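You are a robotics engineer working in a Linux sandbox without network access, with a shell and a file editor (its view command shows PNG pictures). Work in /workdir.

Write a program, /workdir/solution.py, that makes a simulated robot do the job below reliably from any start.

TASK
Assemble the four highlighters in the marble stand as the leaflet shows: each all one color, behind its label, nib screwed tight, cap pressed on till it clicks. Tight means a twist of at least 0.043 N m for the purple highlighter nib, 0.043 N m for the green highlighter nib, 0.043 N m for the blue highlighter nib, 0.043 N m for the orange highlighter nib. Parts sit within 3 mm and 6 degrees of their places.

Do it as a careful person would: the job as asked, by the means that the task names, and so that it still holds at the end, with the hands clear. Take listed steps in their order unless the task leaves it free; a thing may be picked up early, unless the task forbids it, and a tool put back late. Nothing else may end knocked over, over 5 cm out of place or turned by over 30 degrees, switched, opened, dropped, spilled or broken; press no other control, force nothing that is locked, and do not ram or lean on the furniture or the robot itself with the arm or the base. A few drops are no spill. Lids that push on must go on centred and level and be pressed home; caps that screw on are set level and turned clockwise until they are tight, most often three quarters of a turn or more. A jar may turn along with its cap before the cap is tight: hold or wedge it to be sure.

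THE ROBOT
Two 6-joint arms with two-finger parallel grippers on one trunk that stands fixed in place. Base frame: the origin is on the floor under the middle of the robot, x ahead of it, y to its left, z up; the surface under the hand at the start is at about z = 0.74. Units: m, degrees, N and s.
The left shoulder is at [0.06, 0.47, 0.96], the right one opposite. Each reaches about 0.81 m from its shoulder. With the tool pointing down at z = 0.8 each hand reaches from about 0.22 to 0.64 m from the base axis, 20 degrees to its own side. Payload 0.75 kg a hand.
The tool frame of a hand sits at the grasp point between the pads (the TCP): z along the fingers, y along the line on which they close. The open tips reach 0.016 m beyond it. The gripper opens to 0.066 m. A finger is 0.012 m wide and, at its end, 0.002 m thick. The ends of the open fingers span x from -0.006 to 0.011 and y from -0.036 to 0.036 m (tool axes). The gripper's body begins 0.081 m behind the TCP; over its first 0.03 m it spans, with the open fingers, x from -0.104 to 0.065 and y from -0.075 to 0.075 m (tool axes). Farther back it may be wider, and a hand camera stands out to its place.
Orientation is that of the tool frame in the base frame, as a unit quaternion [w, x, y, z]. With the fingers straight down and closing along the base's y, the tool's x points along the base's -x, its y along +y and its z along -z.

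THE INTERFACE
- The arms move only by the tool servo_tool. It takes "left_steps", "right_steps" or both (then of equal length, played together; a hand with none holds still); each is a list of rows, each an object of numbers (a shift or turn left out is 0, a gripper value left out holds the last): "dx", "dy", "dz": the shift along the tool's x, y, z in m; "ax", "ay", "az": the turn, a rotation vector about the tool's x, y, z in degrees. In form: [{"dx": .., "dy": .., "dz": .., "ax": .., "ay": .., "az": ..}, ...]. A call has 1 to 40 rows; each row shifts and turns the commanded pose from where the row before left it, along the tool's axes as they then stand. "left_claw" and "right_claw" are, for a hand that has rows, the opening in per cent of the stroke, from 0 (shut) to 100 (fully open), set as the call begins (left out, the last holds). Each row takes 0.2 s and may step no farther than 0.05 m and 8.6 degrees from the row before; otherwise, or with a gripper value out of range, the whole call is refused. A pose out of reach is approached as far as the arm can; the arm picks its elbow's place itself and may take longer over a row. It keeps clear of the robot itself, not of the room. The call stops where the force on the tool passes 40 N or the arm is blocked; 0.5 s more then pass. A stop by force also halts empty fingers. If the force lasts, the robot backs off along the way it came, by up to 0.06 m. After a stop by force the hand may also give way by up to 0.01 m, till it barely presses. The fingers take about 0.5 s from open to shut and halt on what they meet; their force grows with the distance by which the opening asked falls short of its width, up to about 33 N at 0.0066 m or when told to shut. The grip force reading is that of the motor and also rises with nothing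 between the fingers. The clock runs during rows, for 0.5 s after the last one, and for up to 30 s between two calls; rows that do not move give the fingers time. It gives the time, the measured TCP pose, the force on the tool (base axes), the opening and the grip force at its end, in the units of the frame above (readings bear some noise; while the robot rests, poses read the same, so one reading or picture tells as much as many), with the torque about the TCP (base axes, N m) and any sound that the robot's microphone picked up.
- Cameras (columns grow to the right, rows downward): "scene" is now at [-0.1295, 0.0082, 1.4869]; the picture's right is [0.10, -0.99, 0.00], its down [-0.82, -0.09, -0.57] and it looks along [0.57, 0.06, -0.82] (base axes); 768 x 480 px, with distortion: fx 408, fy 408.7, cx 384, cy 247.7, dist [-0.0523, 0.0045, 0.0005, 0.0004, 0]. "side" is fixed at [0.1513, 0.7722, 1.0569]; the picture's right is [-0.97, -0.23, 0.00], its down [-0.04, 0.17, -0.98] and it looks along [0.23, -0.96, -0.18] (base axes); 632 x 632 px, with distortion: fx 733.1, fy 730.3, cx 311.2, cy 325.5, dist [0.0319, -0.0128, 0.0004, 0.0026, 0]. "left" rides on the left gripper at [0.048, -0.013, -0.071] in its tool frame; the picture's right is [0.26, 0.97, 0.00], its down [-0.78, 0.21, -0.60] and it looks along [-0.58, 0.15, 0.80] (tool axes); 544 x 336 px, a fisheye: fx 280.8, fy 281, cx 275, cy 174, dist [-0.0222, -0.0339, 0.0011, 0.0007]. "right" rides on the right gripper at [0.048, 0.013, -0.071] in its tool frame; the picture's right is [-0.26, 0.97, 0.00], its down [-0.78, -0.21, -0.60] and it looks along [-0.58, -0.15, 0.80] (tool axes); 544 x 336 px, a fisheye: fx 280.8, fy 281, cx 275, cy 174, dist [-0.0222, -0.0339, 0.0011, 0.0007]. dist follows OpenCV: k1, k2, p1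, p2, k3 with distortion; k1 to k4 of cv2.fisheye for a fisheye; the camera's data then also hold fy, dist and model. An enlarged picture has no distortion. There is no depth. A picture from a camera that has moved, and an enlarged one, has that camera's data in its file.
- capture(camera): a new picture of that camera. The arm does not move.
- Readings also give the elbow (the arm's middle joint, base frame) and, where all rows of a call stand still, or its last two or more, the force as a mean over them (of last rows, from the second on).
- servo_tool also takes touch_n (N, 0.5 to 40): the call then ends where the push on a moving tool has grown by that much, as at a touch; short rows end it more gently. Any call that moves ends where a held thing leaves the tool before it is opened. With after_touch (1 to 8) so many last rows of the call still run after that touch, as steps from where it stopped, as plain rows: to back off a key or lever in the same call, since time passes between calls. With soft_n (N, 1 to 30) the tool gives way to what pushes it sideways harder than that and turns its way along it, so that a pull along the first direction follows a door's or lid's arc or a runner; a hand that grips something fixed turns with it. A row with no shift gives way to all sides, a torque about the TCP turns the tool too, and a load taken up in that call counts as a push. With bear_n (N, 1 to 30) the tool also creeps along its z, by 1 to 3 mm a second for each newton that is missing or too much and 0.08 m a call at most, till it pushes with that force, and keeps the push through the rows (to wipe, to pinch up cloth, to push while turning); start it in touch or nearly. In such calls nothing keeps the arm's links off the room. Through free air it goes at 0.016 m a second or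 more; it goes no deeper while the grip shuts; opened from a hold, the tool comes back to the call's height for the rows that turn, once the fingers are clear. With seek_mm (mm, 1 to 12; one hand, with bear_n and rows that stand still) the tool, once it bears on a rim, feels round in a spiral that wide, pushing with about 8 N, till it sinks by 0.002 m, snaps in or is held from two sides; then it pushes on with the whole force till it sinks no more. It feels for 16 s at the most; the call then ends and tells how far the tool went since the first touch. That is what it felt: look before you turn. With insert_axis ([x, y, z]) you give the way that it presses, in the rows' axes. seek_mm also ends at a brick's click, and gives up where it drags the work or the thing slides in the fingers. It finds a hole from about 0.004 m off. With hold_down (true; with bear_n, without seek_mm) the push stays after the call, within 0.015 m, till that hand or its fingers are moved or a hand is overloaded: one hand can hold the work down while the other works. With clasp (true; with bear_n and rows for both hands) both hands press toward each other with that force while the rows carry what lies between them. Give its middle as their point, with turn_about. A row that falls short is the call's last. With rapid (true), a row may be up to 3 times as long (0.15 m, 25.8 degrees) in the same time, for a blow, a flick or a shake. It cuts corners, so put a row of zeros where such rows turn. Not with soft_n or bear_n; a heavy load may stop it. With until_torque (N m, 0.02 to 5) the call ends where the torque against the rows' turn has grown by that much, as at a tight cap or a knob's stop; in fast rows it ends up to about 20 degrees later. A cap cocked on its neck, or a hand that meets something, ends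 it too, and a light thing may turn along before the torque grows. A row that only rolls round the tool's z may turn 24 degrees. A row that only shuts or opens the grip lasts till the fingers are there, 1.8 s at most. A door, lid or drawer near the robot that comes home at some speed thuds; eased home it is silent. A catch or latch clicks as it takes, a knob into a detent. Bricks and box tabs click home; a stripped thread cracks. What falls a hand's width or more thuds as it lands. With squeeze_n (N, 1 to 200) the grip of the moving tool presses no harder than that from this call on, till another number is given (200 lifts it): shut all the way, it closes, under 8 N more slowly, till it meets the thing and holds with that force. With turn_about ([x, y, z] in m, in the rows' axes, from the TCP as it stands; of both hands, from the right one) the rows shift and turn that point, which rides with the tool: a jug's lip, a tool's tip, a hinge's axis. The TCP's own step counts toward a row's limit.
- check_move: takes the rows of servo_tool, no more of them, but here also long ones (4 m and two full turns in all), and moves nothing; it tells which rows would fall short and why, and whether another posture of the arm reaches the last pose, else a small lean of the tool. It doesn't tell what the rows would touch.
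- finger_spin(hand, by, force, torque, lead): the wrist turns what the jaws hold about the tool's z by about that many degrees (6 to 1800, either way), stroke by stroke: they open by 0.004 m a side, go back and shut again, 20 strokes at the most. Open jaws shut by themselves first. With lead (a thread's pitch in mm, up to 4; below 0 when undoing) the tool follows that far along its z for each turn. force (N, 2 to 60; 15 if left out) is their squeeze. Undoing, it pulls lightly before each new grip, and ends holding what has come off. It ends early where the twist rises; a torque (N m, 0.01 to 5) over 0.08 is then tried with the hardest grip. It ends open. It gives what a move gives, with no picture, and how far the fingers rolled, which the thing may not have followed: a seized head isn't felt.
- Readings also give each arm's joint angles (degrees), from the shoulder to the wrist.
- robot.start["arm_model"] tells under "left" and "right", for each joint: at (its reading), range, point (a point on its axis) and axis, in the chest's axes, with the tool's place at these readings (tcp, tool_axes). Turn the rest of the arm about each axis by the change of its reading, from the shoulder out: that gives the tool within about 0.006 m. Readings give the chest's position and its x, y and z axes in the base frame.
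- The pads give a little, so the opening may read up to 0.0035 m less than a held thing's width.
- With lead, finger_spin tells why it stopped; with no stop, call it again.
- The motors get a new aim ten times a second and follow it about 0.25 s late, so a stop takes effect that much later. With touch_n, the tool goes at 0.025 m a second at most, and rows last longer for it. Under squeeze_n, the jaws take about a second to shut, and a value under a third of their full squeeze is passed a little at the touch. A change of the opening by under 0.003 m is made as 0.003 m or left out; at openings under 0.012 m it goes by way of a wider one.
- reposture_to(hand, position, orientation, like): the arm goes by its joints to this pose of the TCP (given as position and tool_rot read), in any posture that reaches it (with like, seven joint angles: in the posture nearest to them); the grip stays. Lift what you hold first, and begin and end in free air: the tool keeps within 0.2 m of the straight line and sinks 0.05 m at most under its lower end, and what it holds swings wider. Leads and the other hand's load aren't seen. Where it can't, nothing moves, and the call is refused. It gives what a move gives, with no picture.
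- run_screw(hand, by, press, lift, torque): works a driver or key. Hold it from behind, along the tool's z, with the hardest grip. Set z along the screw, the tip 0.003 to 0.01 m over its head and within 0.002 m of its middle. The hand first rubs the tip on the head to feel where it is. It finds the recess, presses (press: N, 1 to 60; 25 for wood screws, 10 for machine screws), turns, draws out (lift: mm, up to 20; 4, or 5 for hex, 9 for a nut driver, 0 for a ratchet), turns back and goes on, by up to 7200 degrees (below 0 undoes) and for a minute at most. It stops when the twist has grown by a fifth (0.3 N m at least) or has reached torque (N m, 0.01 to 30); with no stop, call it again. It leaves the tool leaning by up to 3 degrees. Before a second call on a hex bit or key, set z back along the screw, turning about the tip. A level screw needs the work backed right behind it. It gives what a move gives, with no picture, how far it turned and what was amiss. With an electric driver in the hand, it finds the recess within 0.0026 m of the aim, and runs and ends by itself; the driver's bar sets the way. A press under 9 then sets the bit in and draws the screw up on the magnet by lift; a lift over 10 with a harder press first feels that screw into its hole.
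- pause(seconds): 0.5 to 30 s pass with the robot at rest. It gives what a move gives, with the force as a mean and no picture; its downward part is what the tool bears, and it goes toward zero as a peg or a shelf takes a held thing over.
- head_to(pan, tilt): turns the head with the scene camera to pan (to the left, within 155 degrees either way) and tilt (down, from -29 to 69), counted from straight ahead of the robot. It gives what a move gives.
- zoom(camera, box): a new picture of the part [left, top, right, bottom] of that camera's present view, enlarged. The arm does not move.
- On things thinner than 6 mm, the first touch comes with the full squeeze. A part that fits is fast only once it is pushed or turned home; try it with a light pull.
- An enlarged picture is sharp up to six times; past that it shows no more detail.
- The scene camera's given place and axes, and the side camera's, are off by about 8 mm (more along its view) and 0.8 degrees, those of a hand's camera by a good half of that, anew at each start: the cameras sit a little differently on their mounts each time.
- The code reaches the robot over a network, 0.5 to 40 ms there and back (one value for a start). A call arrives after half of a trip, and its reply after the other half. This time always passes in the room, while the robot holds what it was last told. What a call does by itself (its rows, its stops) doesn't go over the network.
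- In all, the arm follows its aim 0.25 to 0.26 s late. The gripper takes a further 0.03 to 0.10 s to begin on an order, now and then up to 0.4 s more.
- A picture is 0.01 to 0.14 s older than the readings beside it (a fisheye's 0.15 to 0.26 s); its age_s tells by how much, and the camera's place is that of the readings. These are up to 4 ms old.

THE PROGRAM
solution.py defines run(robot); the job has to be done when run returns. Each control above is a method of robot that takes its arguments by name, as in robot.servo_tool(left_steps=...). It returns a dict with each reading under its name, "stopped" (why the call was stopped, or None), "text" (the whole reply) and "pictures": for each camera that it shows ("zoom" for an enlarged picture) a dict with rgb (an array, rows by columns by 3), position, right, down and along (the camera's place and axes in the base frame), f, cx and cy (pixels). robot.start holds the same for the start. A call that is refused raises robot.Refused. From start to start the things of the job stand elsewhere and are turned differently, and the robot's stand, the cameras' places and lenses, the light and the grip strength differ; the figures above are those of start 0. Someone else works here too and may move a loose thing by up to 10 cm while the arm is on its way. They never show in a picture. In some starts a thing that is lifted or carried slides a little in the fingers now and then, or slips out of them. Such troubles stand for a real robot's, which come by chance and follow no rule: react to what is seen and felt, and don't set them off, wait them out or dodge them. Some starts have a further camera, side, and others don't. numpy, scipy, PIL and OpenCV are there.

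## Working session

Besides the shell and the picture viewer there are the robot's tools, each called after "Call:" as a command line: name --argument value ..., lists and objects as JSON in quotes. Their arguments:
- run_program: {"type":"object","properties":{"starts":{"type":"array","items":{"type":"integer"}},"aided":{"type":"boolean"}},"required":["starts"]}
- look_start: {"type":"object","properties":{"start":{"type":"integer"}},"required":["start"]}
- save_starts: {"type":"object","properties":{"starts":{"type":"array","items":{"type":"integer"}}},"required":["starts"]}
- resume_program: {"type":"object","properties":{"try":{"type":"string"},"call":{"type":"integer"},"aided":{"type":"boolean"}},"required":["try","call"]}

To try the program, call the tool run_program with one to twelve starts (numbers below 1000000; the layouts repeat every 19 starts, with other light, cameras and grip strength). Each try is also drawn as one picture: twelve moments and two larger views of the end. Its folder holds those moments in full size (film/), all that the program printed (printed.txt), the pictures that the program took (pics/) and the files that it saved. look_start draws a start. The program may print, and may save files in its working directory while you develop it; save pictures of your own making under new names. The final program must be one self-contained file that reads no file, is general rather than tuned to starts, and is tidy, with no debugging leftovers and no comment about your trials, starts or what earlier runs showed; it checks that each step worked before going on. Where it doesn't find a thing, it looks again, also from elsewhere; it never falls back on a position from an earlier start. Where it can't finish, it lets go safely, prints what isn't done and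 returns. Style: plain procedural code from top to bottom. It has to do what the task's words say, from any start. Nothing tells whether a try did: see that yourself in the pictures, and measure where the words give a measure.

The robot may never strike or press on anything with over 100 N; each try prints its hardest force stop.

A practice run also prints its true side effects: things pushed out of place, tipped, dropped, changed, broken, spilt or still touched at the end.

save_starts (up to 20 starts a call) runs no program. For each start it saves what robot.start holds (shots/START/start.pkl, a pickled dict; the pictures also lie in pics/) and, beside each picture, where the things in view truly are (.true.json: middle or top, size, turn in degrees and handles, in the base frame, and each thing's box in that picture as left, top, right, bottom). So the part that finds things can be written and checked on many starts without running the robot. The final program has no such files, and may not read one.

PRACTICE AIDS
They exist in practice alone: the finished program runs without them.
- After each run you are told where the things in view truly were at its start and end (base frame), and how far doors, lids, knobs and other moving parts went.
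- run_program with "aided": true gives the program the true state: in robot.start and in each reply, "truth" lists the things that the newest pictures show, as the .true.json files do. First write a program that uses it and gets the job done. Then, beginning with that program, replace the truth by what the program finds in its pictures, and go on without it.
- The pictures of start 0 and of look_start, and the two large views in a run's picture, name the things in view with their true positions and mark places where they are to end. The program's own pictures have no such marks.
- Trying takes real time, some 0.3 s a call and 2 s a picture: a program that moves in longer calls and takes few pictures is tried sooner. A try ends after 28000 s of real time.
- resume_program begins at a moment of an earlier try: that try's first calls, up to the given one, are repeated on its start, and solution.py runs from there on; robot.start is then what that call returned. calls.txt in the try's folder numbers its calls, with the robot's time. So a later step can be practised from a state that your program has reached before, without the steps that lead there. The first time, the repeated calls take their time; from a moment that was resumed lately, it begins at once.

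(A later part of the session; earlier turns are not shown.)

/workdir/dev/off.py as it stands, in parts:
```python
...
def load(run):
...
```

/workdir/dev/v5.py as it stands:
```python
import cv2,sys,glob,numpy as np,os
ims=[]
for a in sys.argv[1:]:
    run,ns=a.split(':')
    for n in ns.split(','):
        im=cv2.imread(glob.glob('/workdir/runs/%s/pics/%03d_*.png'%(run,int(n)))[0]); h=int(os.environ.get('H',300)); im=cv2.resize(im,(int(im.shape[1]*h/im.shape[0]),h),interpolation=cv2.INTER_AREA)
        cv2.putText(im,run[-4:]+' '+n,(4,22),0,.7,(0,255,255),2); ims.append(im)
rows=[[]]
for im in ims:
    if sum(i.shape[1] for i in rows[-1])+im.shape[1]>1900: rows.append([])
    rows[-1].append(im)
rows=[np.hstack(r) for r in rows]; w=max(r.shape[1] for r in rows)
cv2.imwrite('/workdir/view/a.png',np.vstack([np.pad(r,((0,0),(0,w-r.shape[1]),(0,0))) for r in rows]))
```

View /workdir/view/b.png

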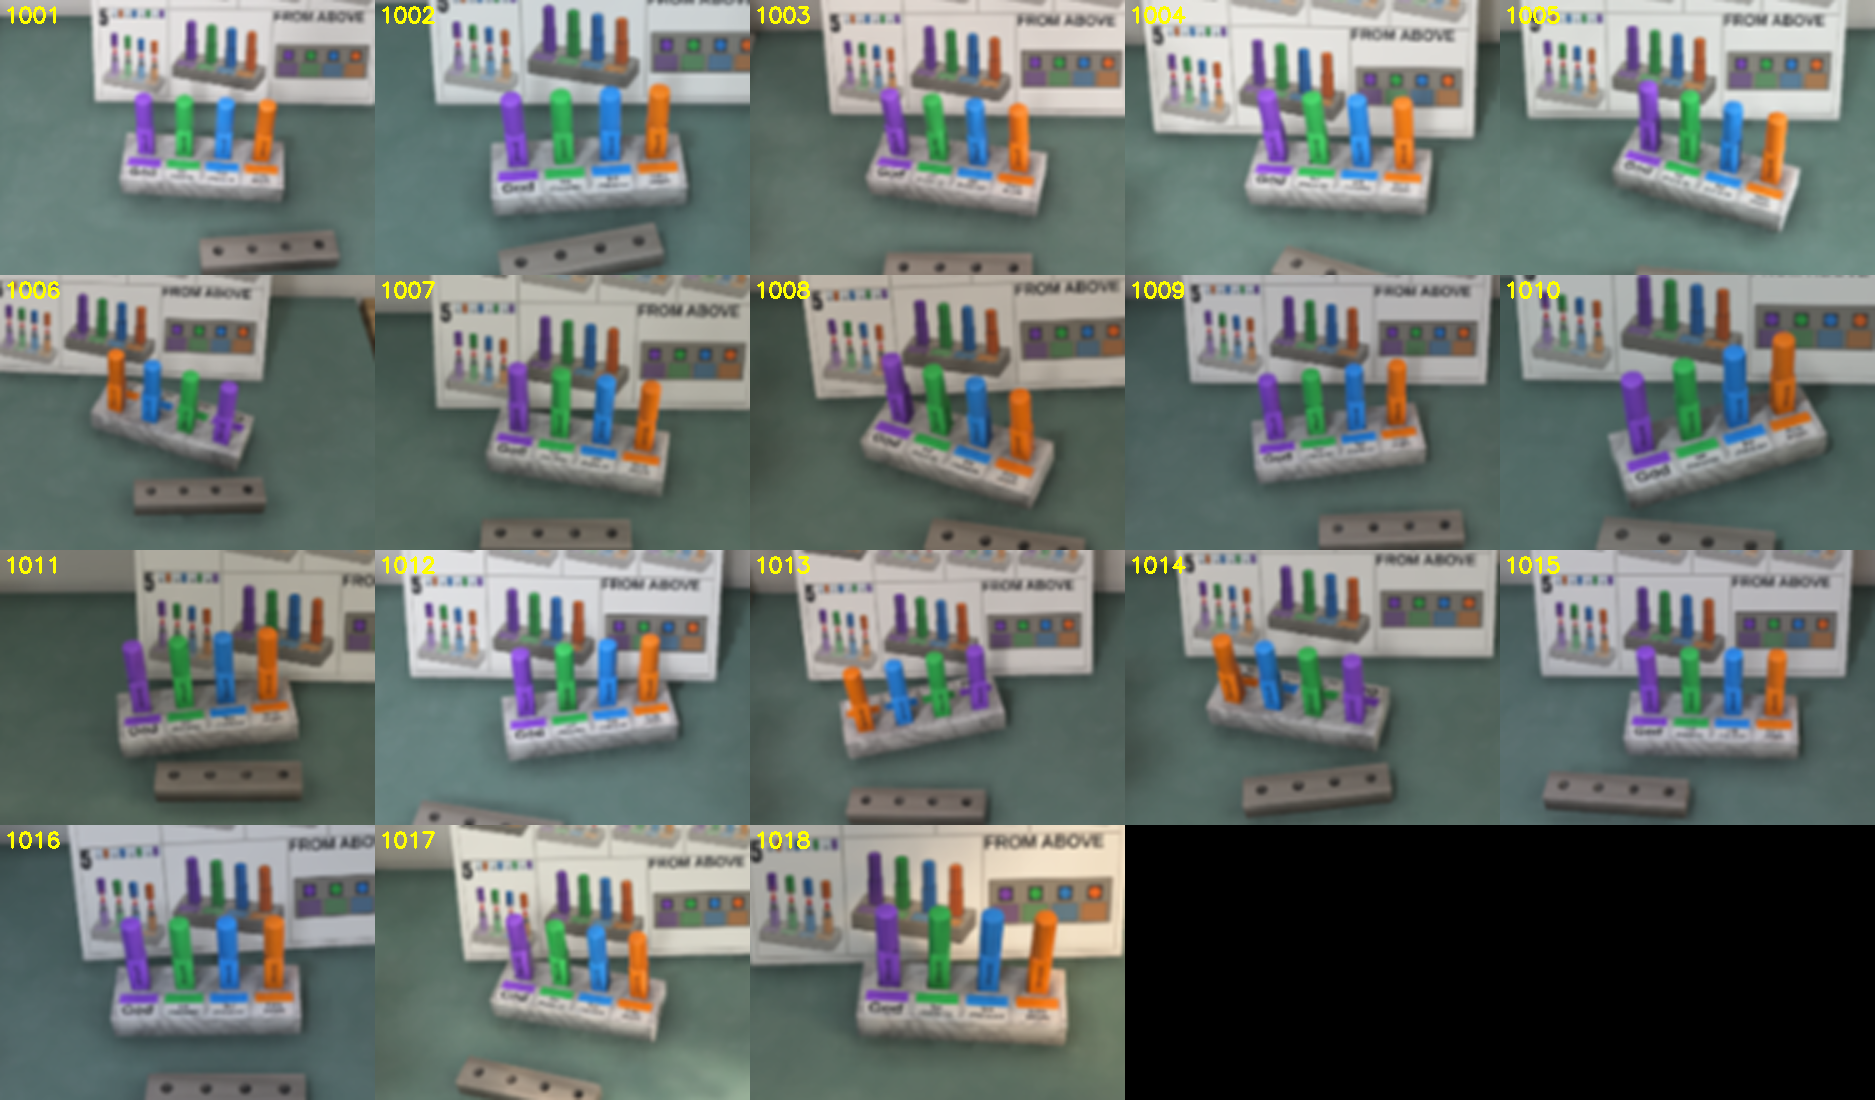

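```bash
cd /workdir && sed -n 1535,1600p solution.py; for s in 1016 1018; do echo == $s; awk '{printf "%s:%s ", $1, substr($4,1,4)} END{print ""}' runs/043_start$s/calls.txt | python3 -c "
import sys,itertools
t=[x.split(':') for x in sys.stdin.read().split()]
o=[]
for k,g in itertools.groupby(t,key=lambda x:x[1]):
    g=list(g)
    if (k=='serv' and len(g)>=9) or k in('head','fing'): o.append(f'{k}{g[0][0]}x{len(g)}')
print(' '.join(o))"; done
```

```text
    swing_round(hand, lambda angle: raised(nib.pose, -3 * MM) @ turn("z", angle) @ inv(seat), (azimuth, azimuth - 30))
    nib.turned = 30
    set_jaws(hand, SCREW_GAP)


def screwing_grip(nib):
    """The hand, tilt and span of azimuths that give the longest easy stroke."""
    room, best = free_room(without=stack_of(nib.colour)), (0, None)
    for hand in HANDS:
        merit = merits(room, hand, "nib", [raised(home_of(nib), 3 * MM)], 7)[0]
        for tilt, row in zip(TILTS, merit):
            for count in range(4, 21) if tilt < 50 else ():
                worst = np.min([np.roll(row, i) for i in range(count + 1)], 0)
                worth = min(worst.max(), 0.45) * count * np.cos(np.radians(tilt)) ** 4
                if worth > best[0]:
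                    best = worth, (hand, tilt, AZIMUTHS[worst.argmax()], AZIMUTHS[worst.argmax()] - 7.5 * count)
    if not best[1]:
        raise Trouble(f"no hand has room to turn {nib.name}")
    return best[1]


def tighten(nib):
    """Screws the nib down stroke by stroke, till the twist rises and the fingers slip round it."""
    hand, tilt, first, last = screwing_grip(nib)
    at = lambda azimuth, up=0.0: raised(home_of(nib), 3 * MM + up) @ grip("nib", azimuth, tilt)
    park([OTHER[hand]])
    travel(hand, at(first, 0.045), **claw(hand, SCREW_GAP))
    if looks_down_on(hand, nib.colour, 0.064):
        check_stack(look(hand, stack_box(nib.colour, 0.05, 0.09)), S.parts["barrel", nib.colour])
    free, hard, start = [], 0, nib.turned
    while hard < 3:
        if nib.turned > max(NIB_TURN, start) + 600:
            raise Trouble(f"{nib.name} does not get tight")
        sink_to(hand, at(first), PAD, tries=1)
        set_jaws(hand, 0, squeeze_n=SCREW_SQUEEZE)
        if not holds(hand, "nib"):
            raise Trouble(f"the fingers missed {nib.name}")
        azimuth = first
        while azimuth > last and hard < 3:
            step = min(azimuth - last, max(NIB_TURN - nib.turned, 25))
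            swing_round(hand, at, (azimuth, azimuth - step))
            azimuth, nib.turned = azimuth - step, nib.turned + step
            resistance = -np.dot(S.reading[hand + "_moment"], tool(hand)[:3, 2])
            if nib.turned < NIB_TURN - 100:
                free.append(resistance)
            elif nib.turned >= NIB_TURN:
                nib.torque = resistance - np.median(free or [0.03])  # what there is beyond the wrist's own friction
                hard = hard + 1 if nib.torque > TIGHT else max(hard - 0.5, 0)
        set_jaws(hand, SCREW_GAP)
        if hard < 3:
            swing_round(hand, lambda angle: at(angle, 7 * MM), (azimuth, first))
    nib.pose = home_of(nib)
    rise(hand, nib)


def bear_down(hand, pose, point, limit):
    """Pushes down ever harder, keeping a point of the tool on its line, till there is a click or the push is at the limit."""
    for _ in range(24):
        if "snap" in S.heard or missing(hand, pose, point)[2] > 12 * MM:
            break
        aside = 0.7 * missing(hand, pose, point)
        send({hand: [shift(aside[0], aside[1], -3 * MM) @ S.command[hand]] * 2})
        if S.reading[hand + "_contact_force"][2] > limit:
            break
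    relax(hand)

== 1016
head4x1 serv73x11 serv93x9 serv116x10 serv145x15 serv171x10 serv191x14 serv216x15 serv242x13 serv265x14 serv282x56 serv366x16 serv385x91 serv487x12 serv507x78 serv596x9 serv617x16 serv636x55 serv713x11 serv752x18 serv774x9 serv784x18 serv812x19 serv861x19
== 1018
head4x1 serv72x9 serv96x9 serv119x14 serv145x12 serv167x14 serv192x14 serv218x14 serv243x14 serv270x16 serv289x53 serv364x10 serv401x17 serv422x68 serv501x12 serv520x102 serv634x13 serv650x74 serv729x12 serv751x18 serv780x19 serv810x17 serv856x27
```

```bash
cd /workdir && for s in 1016 1018; do echo == $s; ls runs/043_start$s/pics | grep png | sed 's/.png//' | sort -n | awk -F_ '$1>320 && $1<790{printf "%s_%s ", $1, substr($2,1,1)} END{print ""}'; done; sed -n 176,232p solution.py; sed -n 1660,1735p solution.py
```

```text
== 1016
379_z 382_z 389_z 397_z 400_z 407_z 425_z 427_z 524_z 527_z 534_z 553_z 555_z 637_z 639_z 647_z 657_z 660_z 669_z 686_z 688_z 752_z 753_z 754_z 756_z 758_z 761_z 763_z 766_z 768_z 780_z 783_z 
== 1018
323_z 325_z 389_z 390_z 391_z 393_z 395_z 398_z 400_z 404_z 406_z 422_z 423_z 424_z 427_z 429_z 432_z 434_z 437_z 445_z 463_z 466_z 539_z 542_z 549_z 567_z 569_z 675_z 677_z 686_z 701_z 703_z 780_z 782_z 784_z 

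def opening(hand):
    return S.reading[hand + "_width"]


def call(name, **arguments):
    try:
        reply = getattr(S.robot, name)(**arguments)
    except S.robot.Refused as refusal:
        raise Trouble(f"{name} was refused: {refusal}")
    if "left_position" in reply:
        S.reading = reply
        S.heard += str(reply.get("heard") or "")
    return reply


# ---------------------------------------------------------------- moving

# Weight and friction hold each joint back from its command: by about LAG degrees, while it turns
# down (first row) or up (second row) in angle, plus LAG_PER_REACH for each metre that the arm is stretched out.
LAG = np.array([[-0.13, -0.5, -0.62, -0.1, -0.25, -0.1], [0.13, -0.33, 0.0, 0.25, 0.05, 0.1]])
LAG_PER_REACH = np.array([[0, -3.2, 0, 0, 0, 0], [0, 0, 0, 0, 0, 0]])


def usual_lag(hand, q, way=0.0):
    """way is -1 or 1 for each joint that turns down or up in angle, and 0 for one at ease."""
    down, up = LAG + LAG_PER_REACH * np.linalg.norm(forward(hand, q)[:2, 3] - SHOULDER[hand][:2])
    return (up + down + way * (up - down)) / 2


def send(commands, **options):
    """Plays commanded poses, one a row, for one hand or both."""
    count = max(len(poses) for poses in commands.values())
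    for first in range(0, count, 40):
        steps = {}
        for hand, poses in commands.items():
            rows = steps[hand + "_steps"] = []
            for i in range(first, min(first + 40, count)):
                step = untwist(inv(S.command[hand]) @ poses[min(i, len(poses) - 1)])
                row = np.r_[step[:3].round(4), np.degrees(step[3:]).round(2)]  # the robot takes shifts to 0.1 mm
                rows.append(dict(zip(("dx", "dy", "dz", "ax", "ay", "az"), row.tolist())))
                S.command[hand] = S.command[hand] @ twist(np.r_[row[:3], np.radians(row[3:])])
        reply = call("servo_tool", **steps, **options)
        short = "out of reach" in reply["text"]
        if reply["stopped"] or short:
            for hand in commands:
                take_over(hand)
            raise Trouble(reply["stopped"] or "a pose was out of reach")
    return reply


def take_over(hand):
    """Sets the commanded pose, which a stop leaves unknown, to where the arm is."""
    S.command[hand], S.way[hand] = read_pose(hand), np.zeros(6)
    pose = forward(hand, read_joints(hand) + usual_lag(hand, read_joints(hand)))
    x, y, z, w = Rotation.from_matrix(pose[:3, :3]).as_quat().tolist()
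    posture = list(S.reading[hand + "_joint angles"])
def height_over_home(part):
    """Looks at a part in the stand; tells how much too high it sits."""
    hands = [hand for hand in HANDS if looks_down_on(hand, part.colour, 0.058)]
    hand = hands[0] if hands else go_over(part, 0.02, gap_for(part.kind), to_see=True)[0]
    view = look(hand, stack_box(part.colour, 0.046, HOME[part.kind] + LENGTH[part.kind] + 0.014))
    if part.kind != "barrel":
        check_stack(view, S.parts["barrel", part.colour])
    if part.kind == "cartridge":  # only its white end tells it from the barrel behind it
        toward_camera = unit((view.pose[:3, 3] - part.pose[:3, 3]) * [1, 1, 0])
        flank = apply(home_of(part), 68 * MM * UP) + RADIUS["cartridge"] * toward_camera
        heights = np.arange(-5, 40) * MM
        pixels = project(view, flank + heights[:, None] * UP)
        white = (sample(likeness(view, part.colour), pixels) < 0.3) & (sample(likeness(view, "black"), pixels) < 0.5)
        white = white[:-3] & white[1:-2] & white[2:-1] & white[3:]
        pose = raised(home_of(part), max(heights[white.argmax()] - 2 * MM, 0))
        share = white.any() and (not part.attempts or shows_cartridge(view, pose, S.parts["barrel", part.colour]) > 0.3)
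    else:
        others = [other for other in others_than(part) if other.colour != part.colour or other.kind == "barrel"]
        spread = (0.7, 0.7, 3, 1, 1, 2) if part.kind == "barrel" else (0.4, 0.4, 4, 1.5, 1.5, 0.1)
        strays = [raised(home_of(part), up * MM) for up in range(0, 28, 5)]
        pose, share = measure(view, part, part.pose, np.eye(4), spread, strays, others)
        if part.kind == "cap" and share < 0.5:
            cocked = [raised(home_of(part), 21 * MM) @ turn("z", yaw) @ turn("y", 25) for yaw in range(0, 360, 30)]
            askew, better = measure(view, part, cocked[0], np.eye(4), (2, 2, 3, 6, 6, 0.1), cocked[1:], others)
            if better >= 0.6 and angle_between(askew[:3, 2], UP) > 12:
                part.placed, part.pose = False, askew
                raise Trouble(f"{part.name} hangs askew on its nib")
    height = pose[2, 3] - home_of(part)[2, 3]
    if share < 0.4:
        part.placed, part.pose = False, None
        raise Trouble(f"{part.name} does not show in its place")
    part.pose = pose
    return height


def bring(part):
    """Takes a loose part to its place, putting it down on the way if it needs another grip or the other hand."""
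    for _ in range(8):
        leg = next_leg(part)
        if leg.part.either_way:
            find_open_end(leg.part)
            continue
        take(leg)
        if not leg.final:
            put_down(leg.hand, leg.pose, leg.put)
            continue
        if part.kind == "nib":
            start_nib(leg.hand, part, leg.put)
        elif part.kind == "cap":
            press_cap(leg.hand, part, leg.put)
        else:
            slide_in(leg.hand, part, leg.put, 1.5 * MM if part.kind == "barrel" else 19 * MM)
        return rise(leg.hand, part)
    raise Trouble(f"{part.name} does not get nearer to its place")


def assemble(part):
    if part.pose is None:  # it is not on the table, so it may have slipped into its place
        part.placed, part.pose = True, home_of(part)
        if not attempt(height_over_home, part) and part.pose is None:
            raise Trouble(f"{part.name} is nowhere to be seen")
    if not part.placed:
        bring(part)
    play = NIB_PLAY + 5 * MM if part.kind == "nib" else 2.5 * MM
    if height_over_home(part) > play or (part.kind == "cap" and not part.clicked):
        push_home(part)
        if height_over_home(part) > play:
            part.placed, part.pose = False, None
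            raise Trouble(f"{part.name} sits too high")
    if part.kind == "nib":
        tighten(part)
        if height_over_home(part) > 2 * MM:
            raise Trouble(f"{part.name} is not down on its barrel")
    part.done = True
```

```bash
cd /workdir && H=260 python3 dev/v5.py 043_start1016:686,688,752,753,754,768,780,783 043_start1018:323,325,389,390,391,404,406,422,423,424,445,463,466; for s in 1016:690:760 1018:330:425; do IFS=: read a b c <<< "$s"; echo == $a; awk -v b=$b -v c=$c '$1>=b-45 && $1<=c-15 && $4!="servo_tool"{printf "%s(%s) %s; ", $1,$2,$4} END{print ""}' runs/043_start$a/calls.txt; done
```

```text
== 1016
691(1090.8) reposture_to; 696(1099.3) zoom; 697(1099.4) zoom; 698(1099.4) zoom; 700(1102.6) zoom; 702(1104.7) zoom; 705(1111.2) zoom; 707(1113.3) zoom; 710(1123.0) zoom; 712(1126.2) zoom; 724(1140.2) zoom; 727(1150.2) zoom; 734(1160.0) zoom; 741(1165.5) zoom; 744(1176.2) zoom; 
== 1018
286(391.7) zoom; 288(396.7) zoom; 342(511.0) reposture_to; 347(518.1) zoom; 348(518.1) zoom; 349(518.2) zoom; 351(521.3) zoom; 353(523.5) zoom; 356(529.9) zoom; 358(532.1) zoom; 361(543.6) zoom; 363(547.7) zoom; 374(562.4) reposture_to; 379(569.5) zoom; 380(569.6) zoom; 381(569.6) zoom; 383(573.0) zoom; 385(575.1) zoom; 388(581.6) zoom; 390(583.7) zoom; 393(596.1) zoom; 400(605.1) zoom; 
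```

View /workdir/view/a.png

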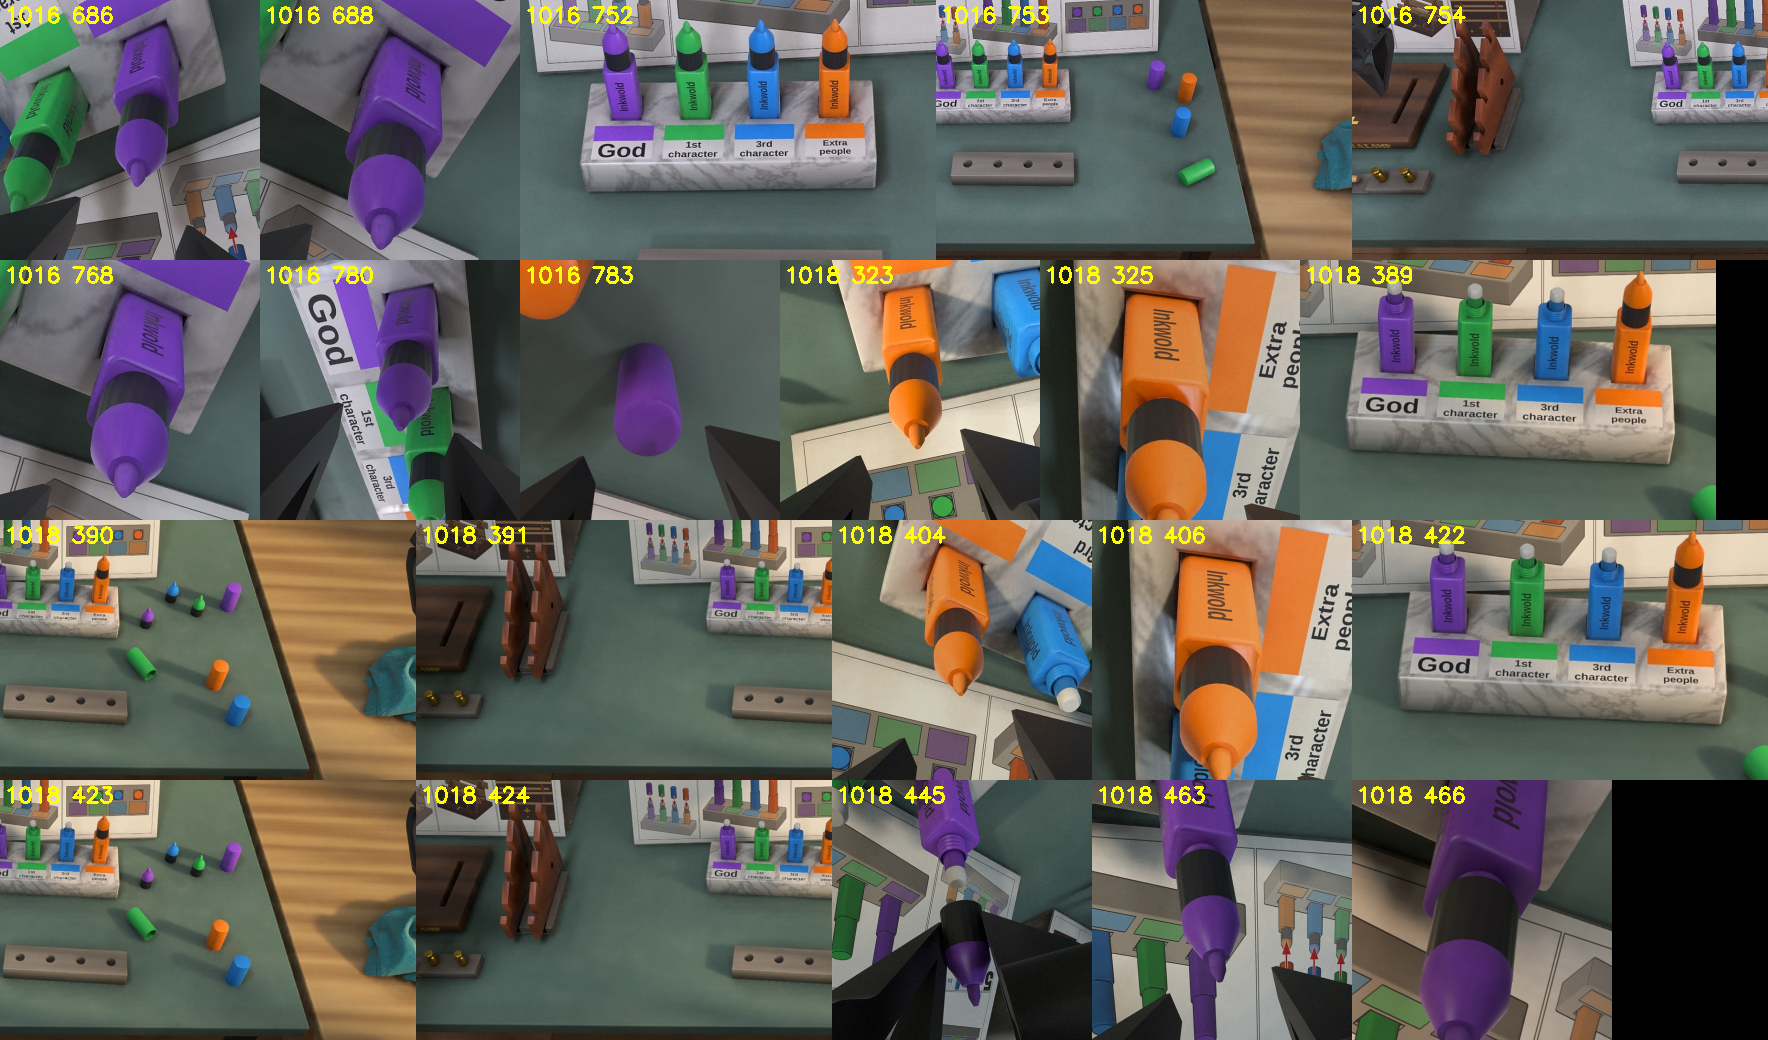

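```bash
cd /workdir && for s in 1012 1014; do echo == $s; python3 - <<E
import glob,cv2
ps=sorted(glob.glob('runs/043_start$s/pics/*.png'),key=lambda p:int(p.split('/')[-1].split('_')[0]))
import json
o=[]
for p in ps:
    n=int(p.split('/')[-1].split('_')[0])
    j=json.load(open(p[:-4]+'.json'))
    pos=j.get('position') or j.get('camera',{}).get('position')
    o.append(f"{n}{'S' if pos and pos[2]>1.35 else ''}")
print(' '.join(o))
E
done; sed -n 488,515p solution.py; sed -n 600,645p solution.py; sed -n 1736,1791p solution.py
```

```text
== 1012
0S 0 0 0 6S 7S 8S 10 13 15 18 20 23 25 28 31 33 37 40 42 45 47 50 52 55 57 60 63S 64S 65S 66S 68 71 75 77 81 89 105 108 116 121 125 134 151 155 163 176 178 186 200 202 209 224 227 234 249 252 259 273 276 284 297 301 308 329 331 401 404 410 429 431 520 522 529 537 541 548 564 670 672 681 691 694 700S 701S 702S 704 706 709 711 714 720 729 732 740 756 758 810 813 821 842 845 852 879 882 884 892 919 921 924 932 941 943 950 973
== 1014
0S 0 0 0 6S 7S 8S 10 13 15 18 20 23 25 28 30 33 37 39 42 44 47 49 52 55 57 60 63S 64S 65S 66S 68 71 75 77 82 90 104 107 116 132 134 142 158 161 169 186 188 195 209 211 221 235 237 246 261 263 271 287 289 297 314 316 372 374 382 399 401 463 466 475 482 485 493 509 511 567 570 575S 576S 577S 578S 580 581 582 584 585 586 589 590 592 596 603 612 614 623 629 631 638 644 647 655 672 674 731 734 743 769 771 779 798 801 804 812 834 837 839 848 855 858 867 890

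def find_stand(view, colours=None):
    """The stand's rough pose and, unless they are known, its labels' colours: four colour bands beside four dark sockets."""
    guesses = []
    for colour in HUES:
        patches = (likeness(view, colour) > 0.5).astype(np.uint8)
        for contour in cv2.findContours(patches, cv2.RETR_EXTERNAL, cv2.CHAIN_APPROX_NONE)[0]:
            flat = on_level(view, contour[:, 0].astype(float), TABLE_Z + STAND_SIZE[2])[:, :2] / MM
            centre, (a, b), angle = cv2.minAreaRect(flat.astype(np.float32))
            if 36 < max(a, b) < 52 and 9 < min(a, b) < 20:
                for yaw in angle + (90 if b > a else 0) + np.r_[-6:7:1.5, 174:187:1.5]:
                    band = shift(centre[0] * MM, centre[1] * MM, TABLE_Z + STAND_SIZE[2]) @ turn("z", yaw)
                    guesses += [band @ shift(-x, -BAND_Y, 0) for x in SLOT_X]
    if not guesses:
        raise Trouble("the stand's labels are not in view")
    guesses = np.array(guesses)
    contrast = np.array([[band_contrast(view, guesses, slot, colour) for colour in HUES] for slot in range(4)])
    if colours:
        contrast *= np.array([[colour == known for colour in HUES] for known in colours])[..., None]
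    probes = ([[x + dx * MM, SOCKET_Y + dy * MM, 0] for x in SLOT_X for dx in aside for dy in (-6, 0, 6)]
              for aside in ((-6, 0, 6), (-19, 19)))
    sockets, marble = (sample(view.rgb.max(2), project(view, apply(guesses, spots))).mean(-1) for spots in probes)
    best = np.argmax(contrast.max(1).sum(0) - np.clip(sockets / (marble + 1), 0.4, 1))
    colours = colours or [list(HUES)[i] for i in contrast[:, :, best].argmax(1)]
    if len(set(colours)) < 4 or contrast[:, :, best].max(1).sum() < 2.2:
        raise Trouble("the stand's labels are not clear")
    return guesses[best], colours

    return np.linalg.norm(weighted(fit.x)[:6 * len(sightings)].reshape(-1, 6), axis=1)


def sight_stand(camera, stand):
    view = look(camera, band_corners(stand))
    return view, band_edges(view, stand, 0.5)


def calibrate(pan, tilt):
    """Finds the stand, and learns from its labels where the hands and the cameras truly are."""
    swing_to({hand: park_pose(hand) for hand in HANDS})
    call("head_to", pan=pan, tilt=tilt)
    S.lens["scene"] = call("capture", camera="scene")["pictures"]["scene"]
    S.stand, S.labels = find_stand(look("scene", WORKPLACE))
    sightings = [sight_stand("scene", S.stand)]
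    for hand in HANDS:
        for pose in viewing_poses(hand, 10):
            travel(hand, pose, floor=0.135)
            view = look(hand, band_corners(S.stand), margin=28)
            sightings.append((view, band_edges(view, S.stand, 7)))
        travel(hand, park_pose(hand), floor=0.135)
    sightings = [sighting for sighting in sightings + [sight_stand("scene", S.stand)] if sighting[1]]
    cameras = [view.camera for view, _ in sightings]
    if cameras.count("scene") < 2 or min(cameras.count(hand) for hand in HANDS) < 6:
        raise Trouble("the stand's labels did not show often enough")
    misfit = solve_calibration(sightings)
    if np.sort(misfit)[-3] > 12 or max(misfit[0], misfit[-1]) > 12:
        raise Trouble("the pictures of the stand do not agree")


def follow_stand(camera):
    """Measures the stand anew; if it was moved, what it holds has moved along with it."""
    stand = S.stand
    view, edges = sight_stand(camera, stand)
    if not edges:
        stand, _ = find_stand(look(camera, stand[:3, 3] + np.c_[CORNERS * [0.15, 0.22], np.zeros(4)]), S.labels)
        stand[2, 3] = S.stand[2, 3]
        view, edges = sight_stand(camera, stand)
        if not edges:
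            raise Trouble("the stand's labels are not clear")
    points, found, normals = edges
    moved = lambda x: stand @ shift(x[0] * MM, x[1] * MM, 0) @ turn("z", x[2])
    stand = moved(least_squares(lambda x: off_edges(view, apply(moved(x), points), found, normals), np.zeros(3)).x)
    if abs(band_corners(stand) - band_corners(S.stand)).max() > (4 if camera in HANDS else 1.5) * MM:
        for part in others_than():
            part.pose = stand @ inv(S.stand) @ part.pose if part.placed else part.pose
# ---------------------------------------------------------------- the job

GAZES = ((0, 50), (12, 46), (-12, 54))
ATTEMPTS = 6


def free_hands():
    for hand in HANDS:
        if S.held[hand]:
            attempt(put_back, hand)
        attempt(withdraw, hand)


def next_part(kind):
    """The part of this kind to go on with: one left unfinished in the stand, else the least tried with the most room."""
    before = KINDS[:KINDS.index(kind)]
    parts = [part for part in S.parts.values() if part.kind == kind and not part.done and part.attempts < ATTEMPTS
             and all(S.parts[other, part.colour].done for other in before)]

    def ease(part):
        if part.pose is None or part.placed:
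            return 15 * (part.attempts > 0) - 10 * part.attempts
        room = free_room(without=[part])
        best = max(merits(room, hand, kind, [part.pose]).max() for hand in HANDS)
        return np.clip(best, 0, 0.9) + part.pose[2, 2] + 1 - 10 * part.attempts

    return max(parts, key=ease, default=None)


def assemble_all():
    """The leaflet's steps in their order: barrels, cartridges, nibs, caps."""
    for kind in KINDS:
        while part := next_part(kind):
            if not attempt(assemble, part):
                part.attempts += 1
                free_hands()
                attempt(survey, 0.04 * (part.attempts % 3 - 1))


def finish():
    free_hands()
    attempt(park)
    print("Twist on the nibs:", ", ".join(f"{colour} {S.parts['nib', colour].torque:.2f} N m" for colour in HUES))
    print("Caps that clicked:", ", ".join(colour for colour in HUES if S.parts["cap", colour].clicked) or "none")
    undone = [part.name for part in S.parts.values() if not part.done]
    print("Not done: " + ", ".join(undone) if undone else "All four highlighters are assembled.")


def run(robot):
    begin(robot)
    if any(attempt(calibrate, pan, tilt) for pan, tilt in GAZES):
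        for lean in (0, 0.04, -0.04):
            if attempt(survey, lean) and len(others_than()) == len(S.parts):
                break
        assemble_all()
    finish()
```

```bash
cd /workdir && H=260 python3 dev/v5.py 043_start1012:64,65,681,691,694,700,701,702 043_start1014:64,65,567,570,575,576,577,578,580,581,582,586,590
```

```text
(no output)
```

View /workdir/view/a.png

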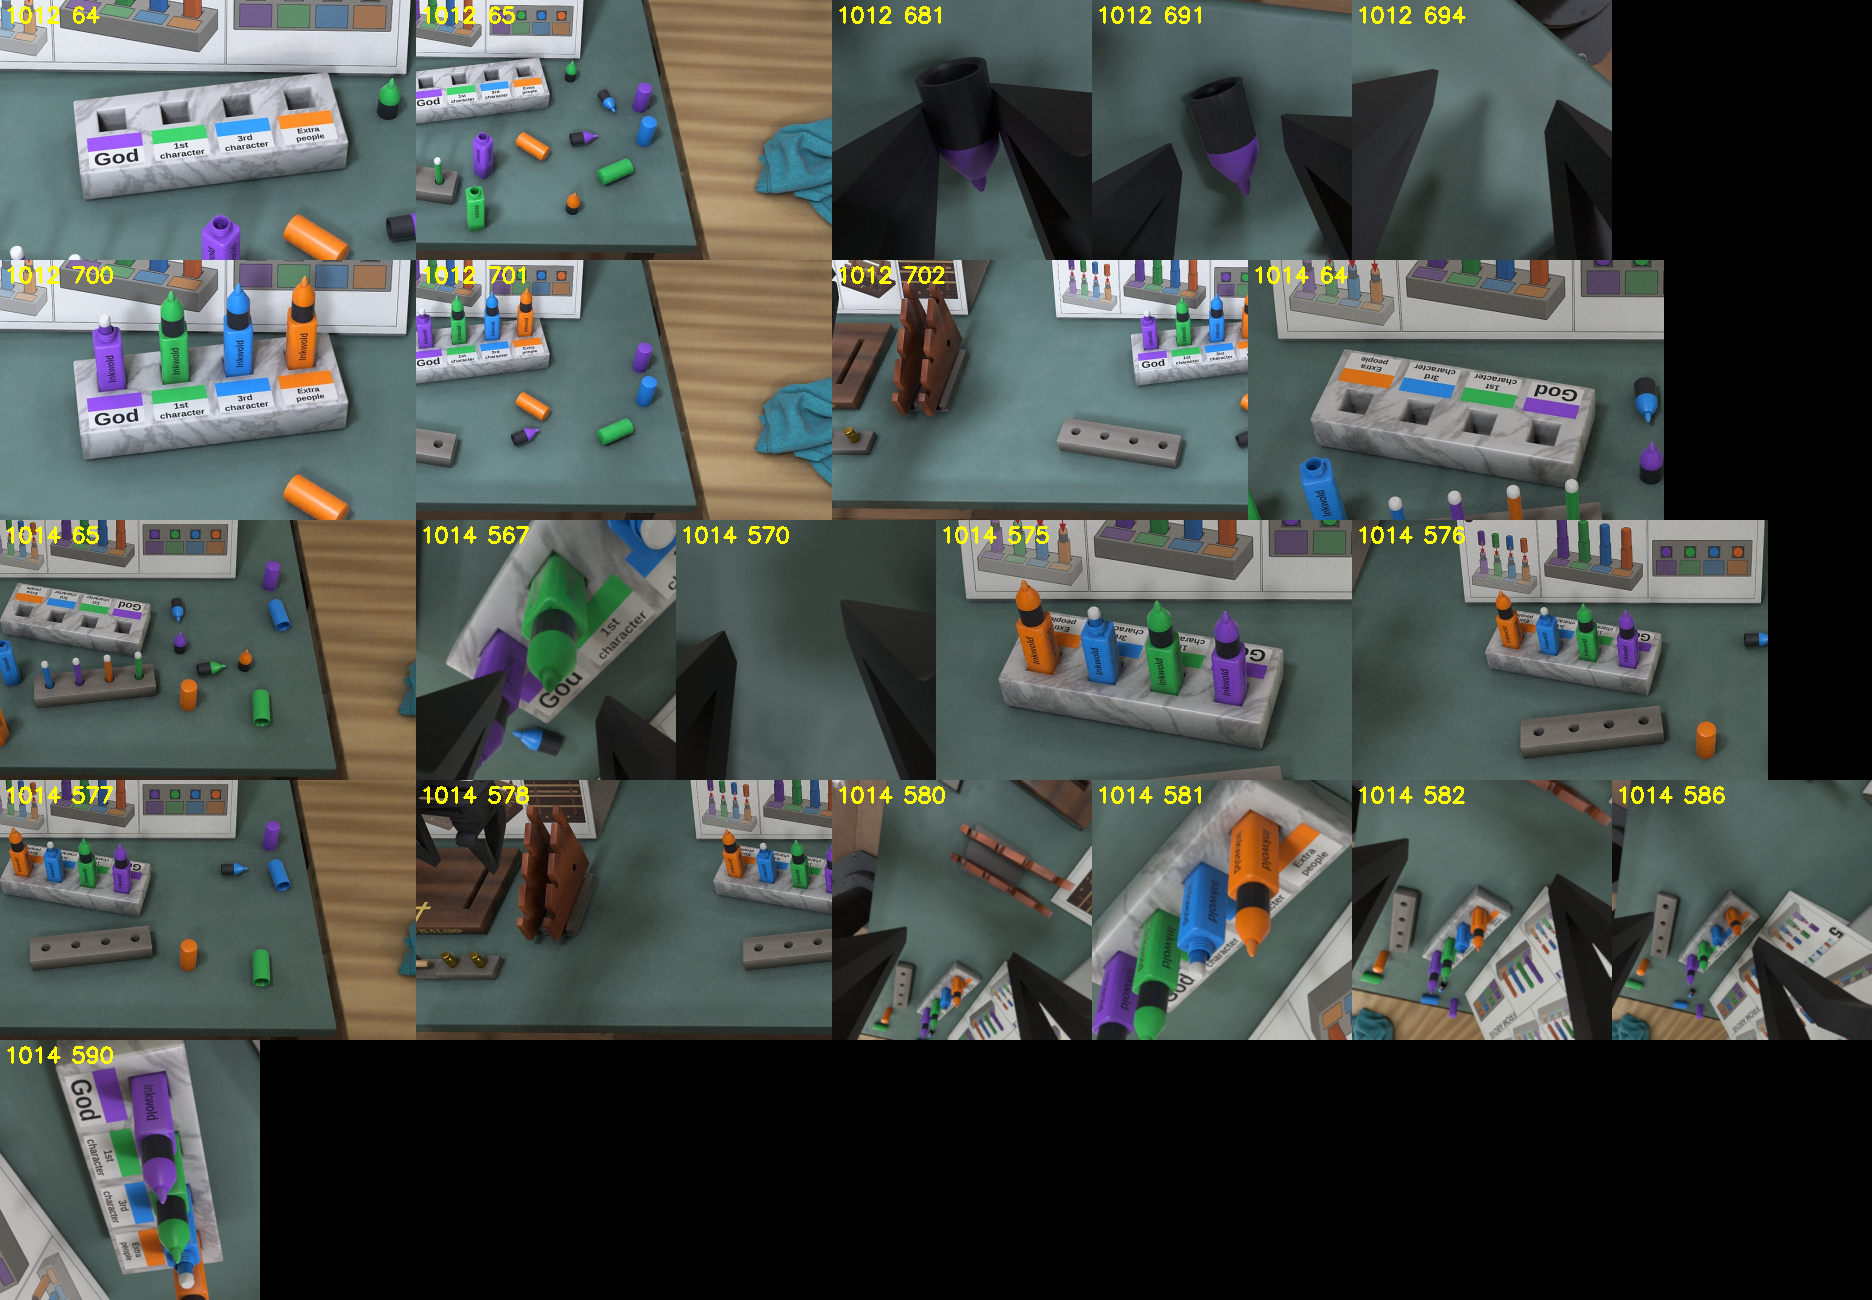

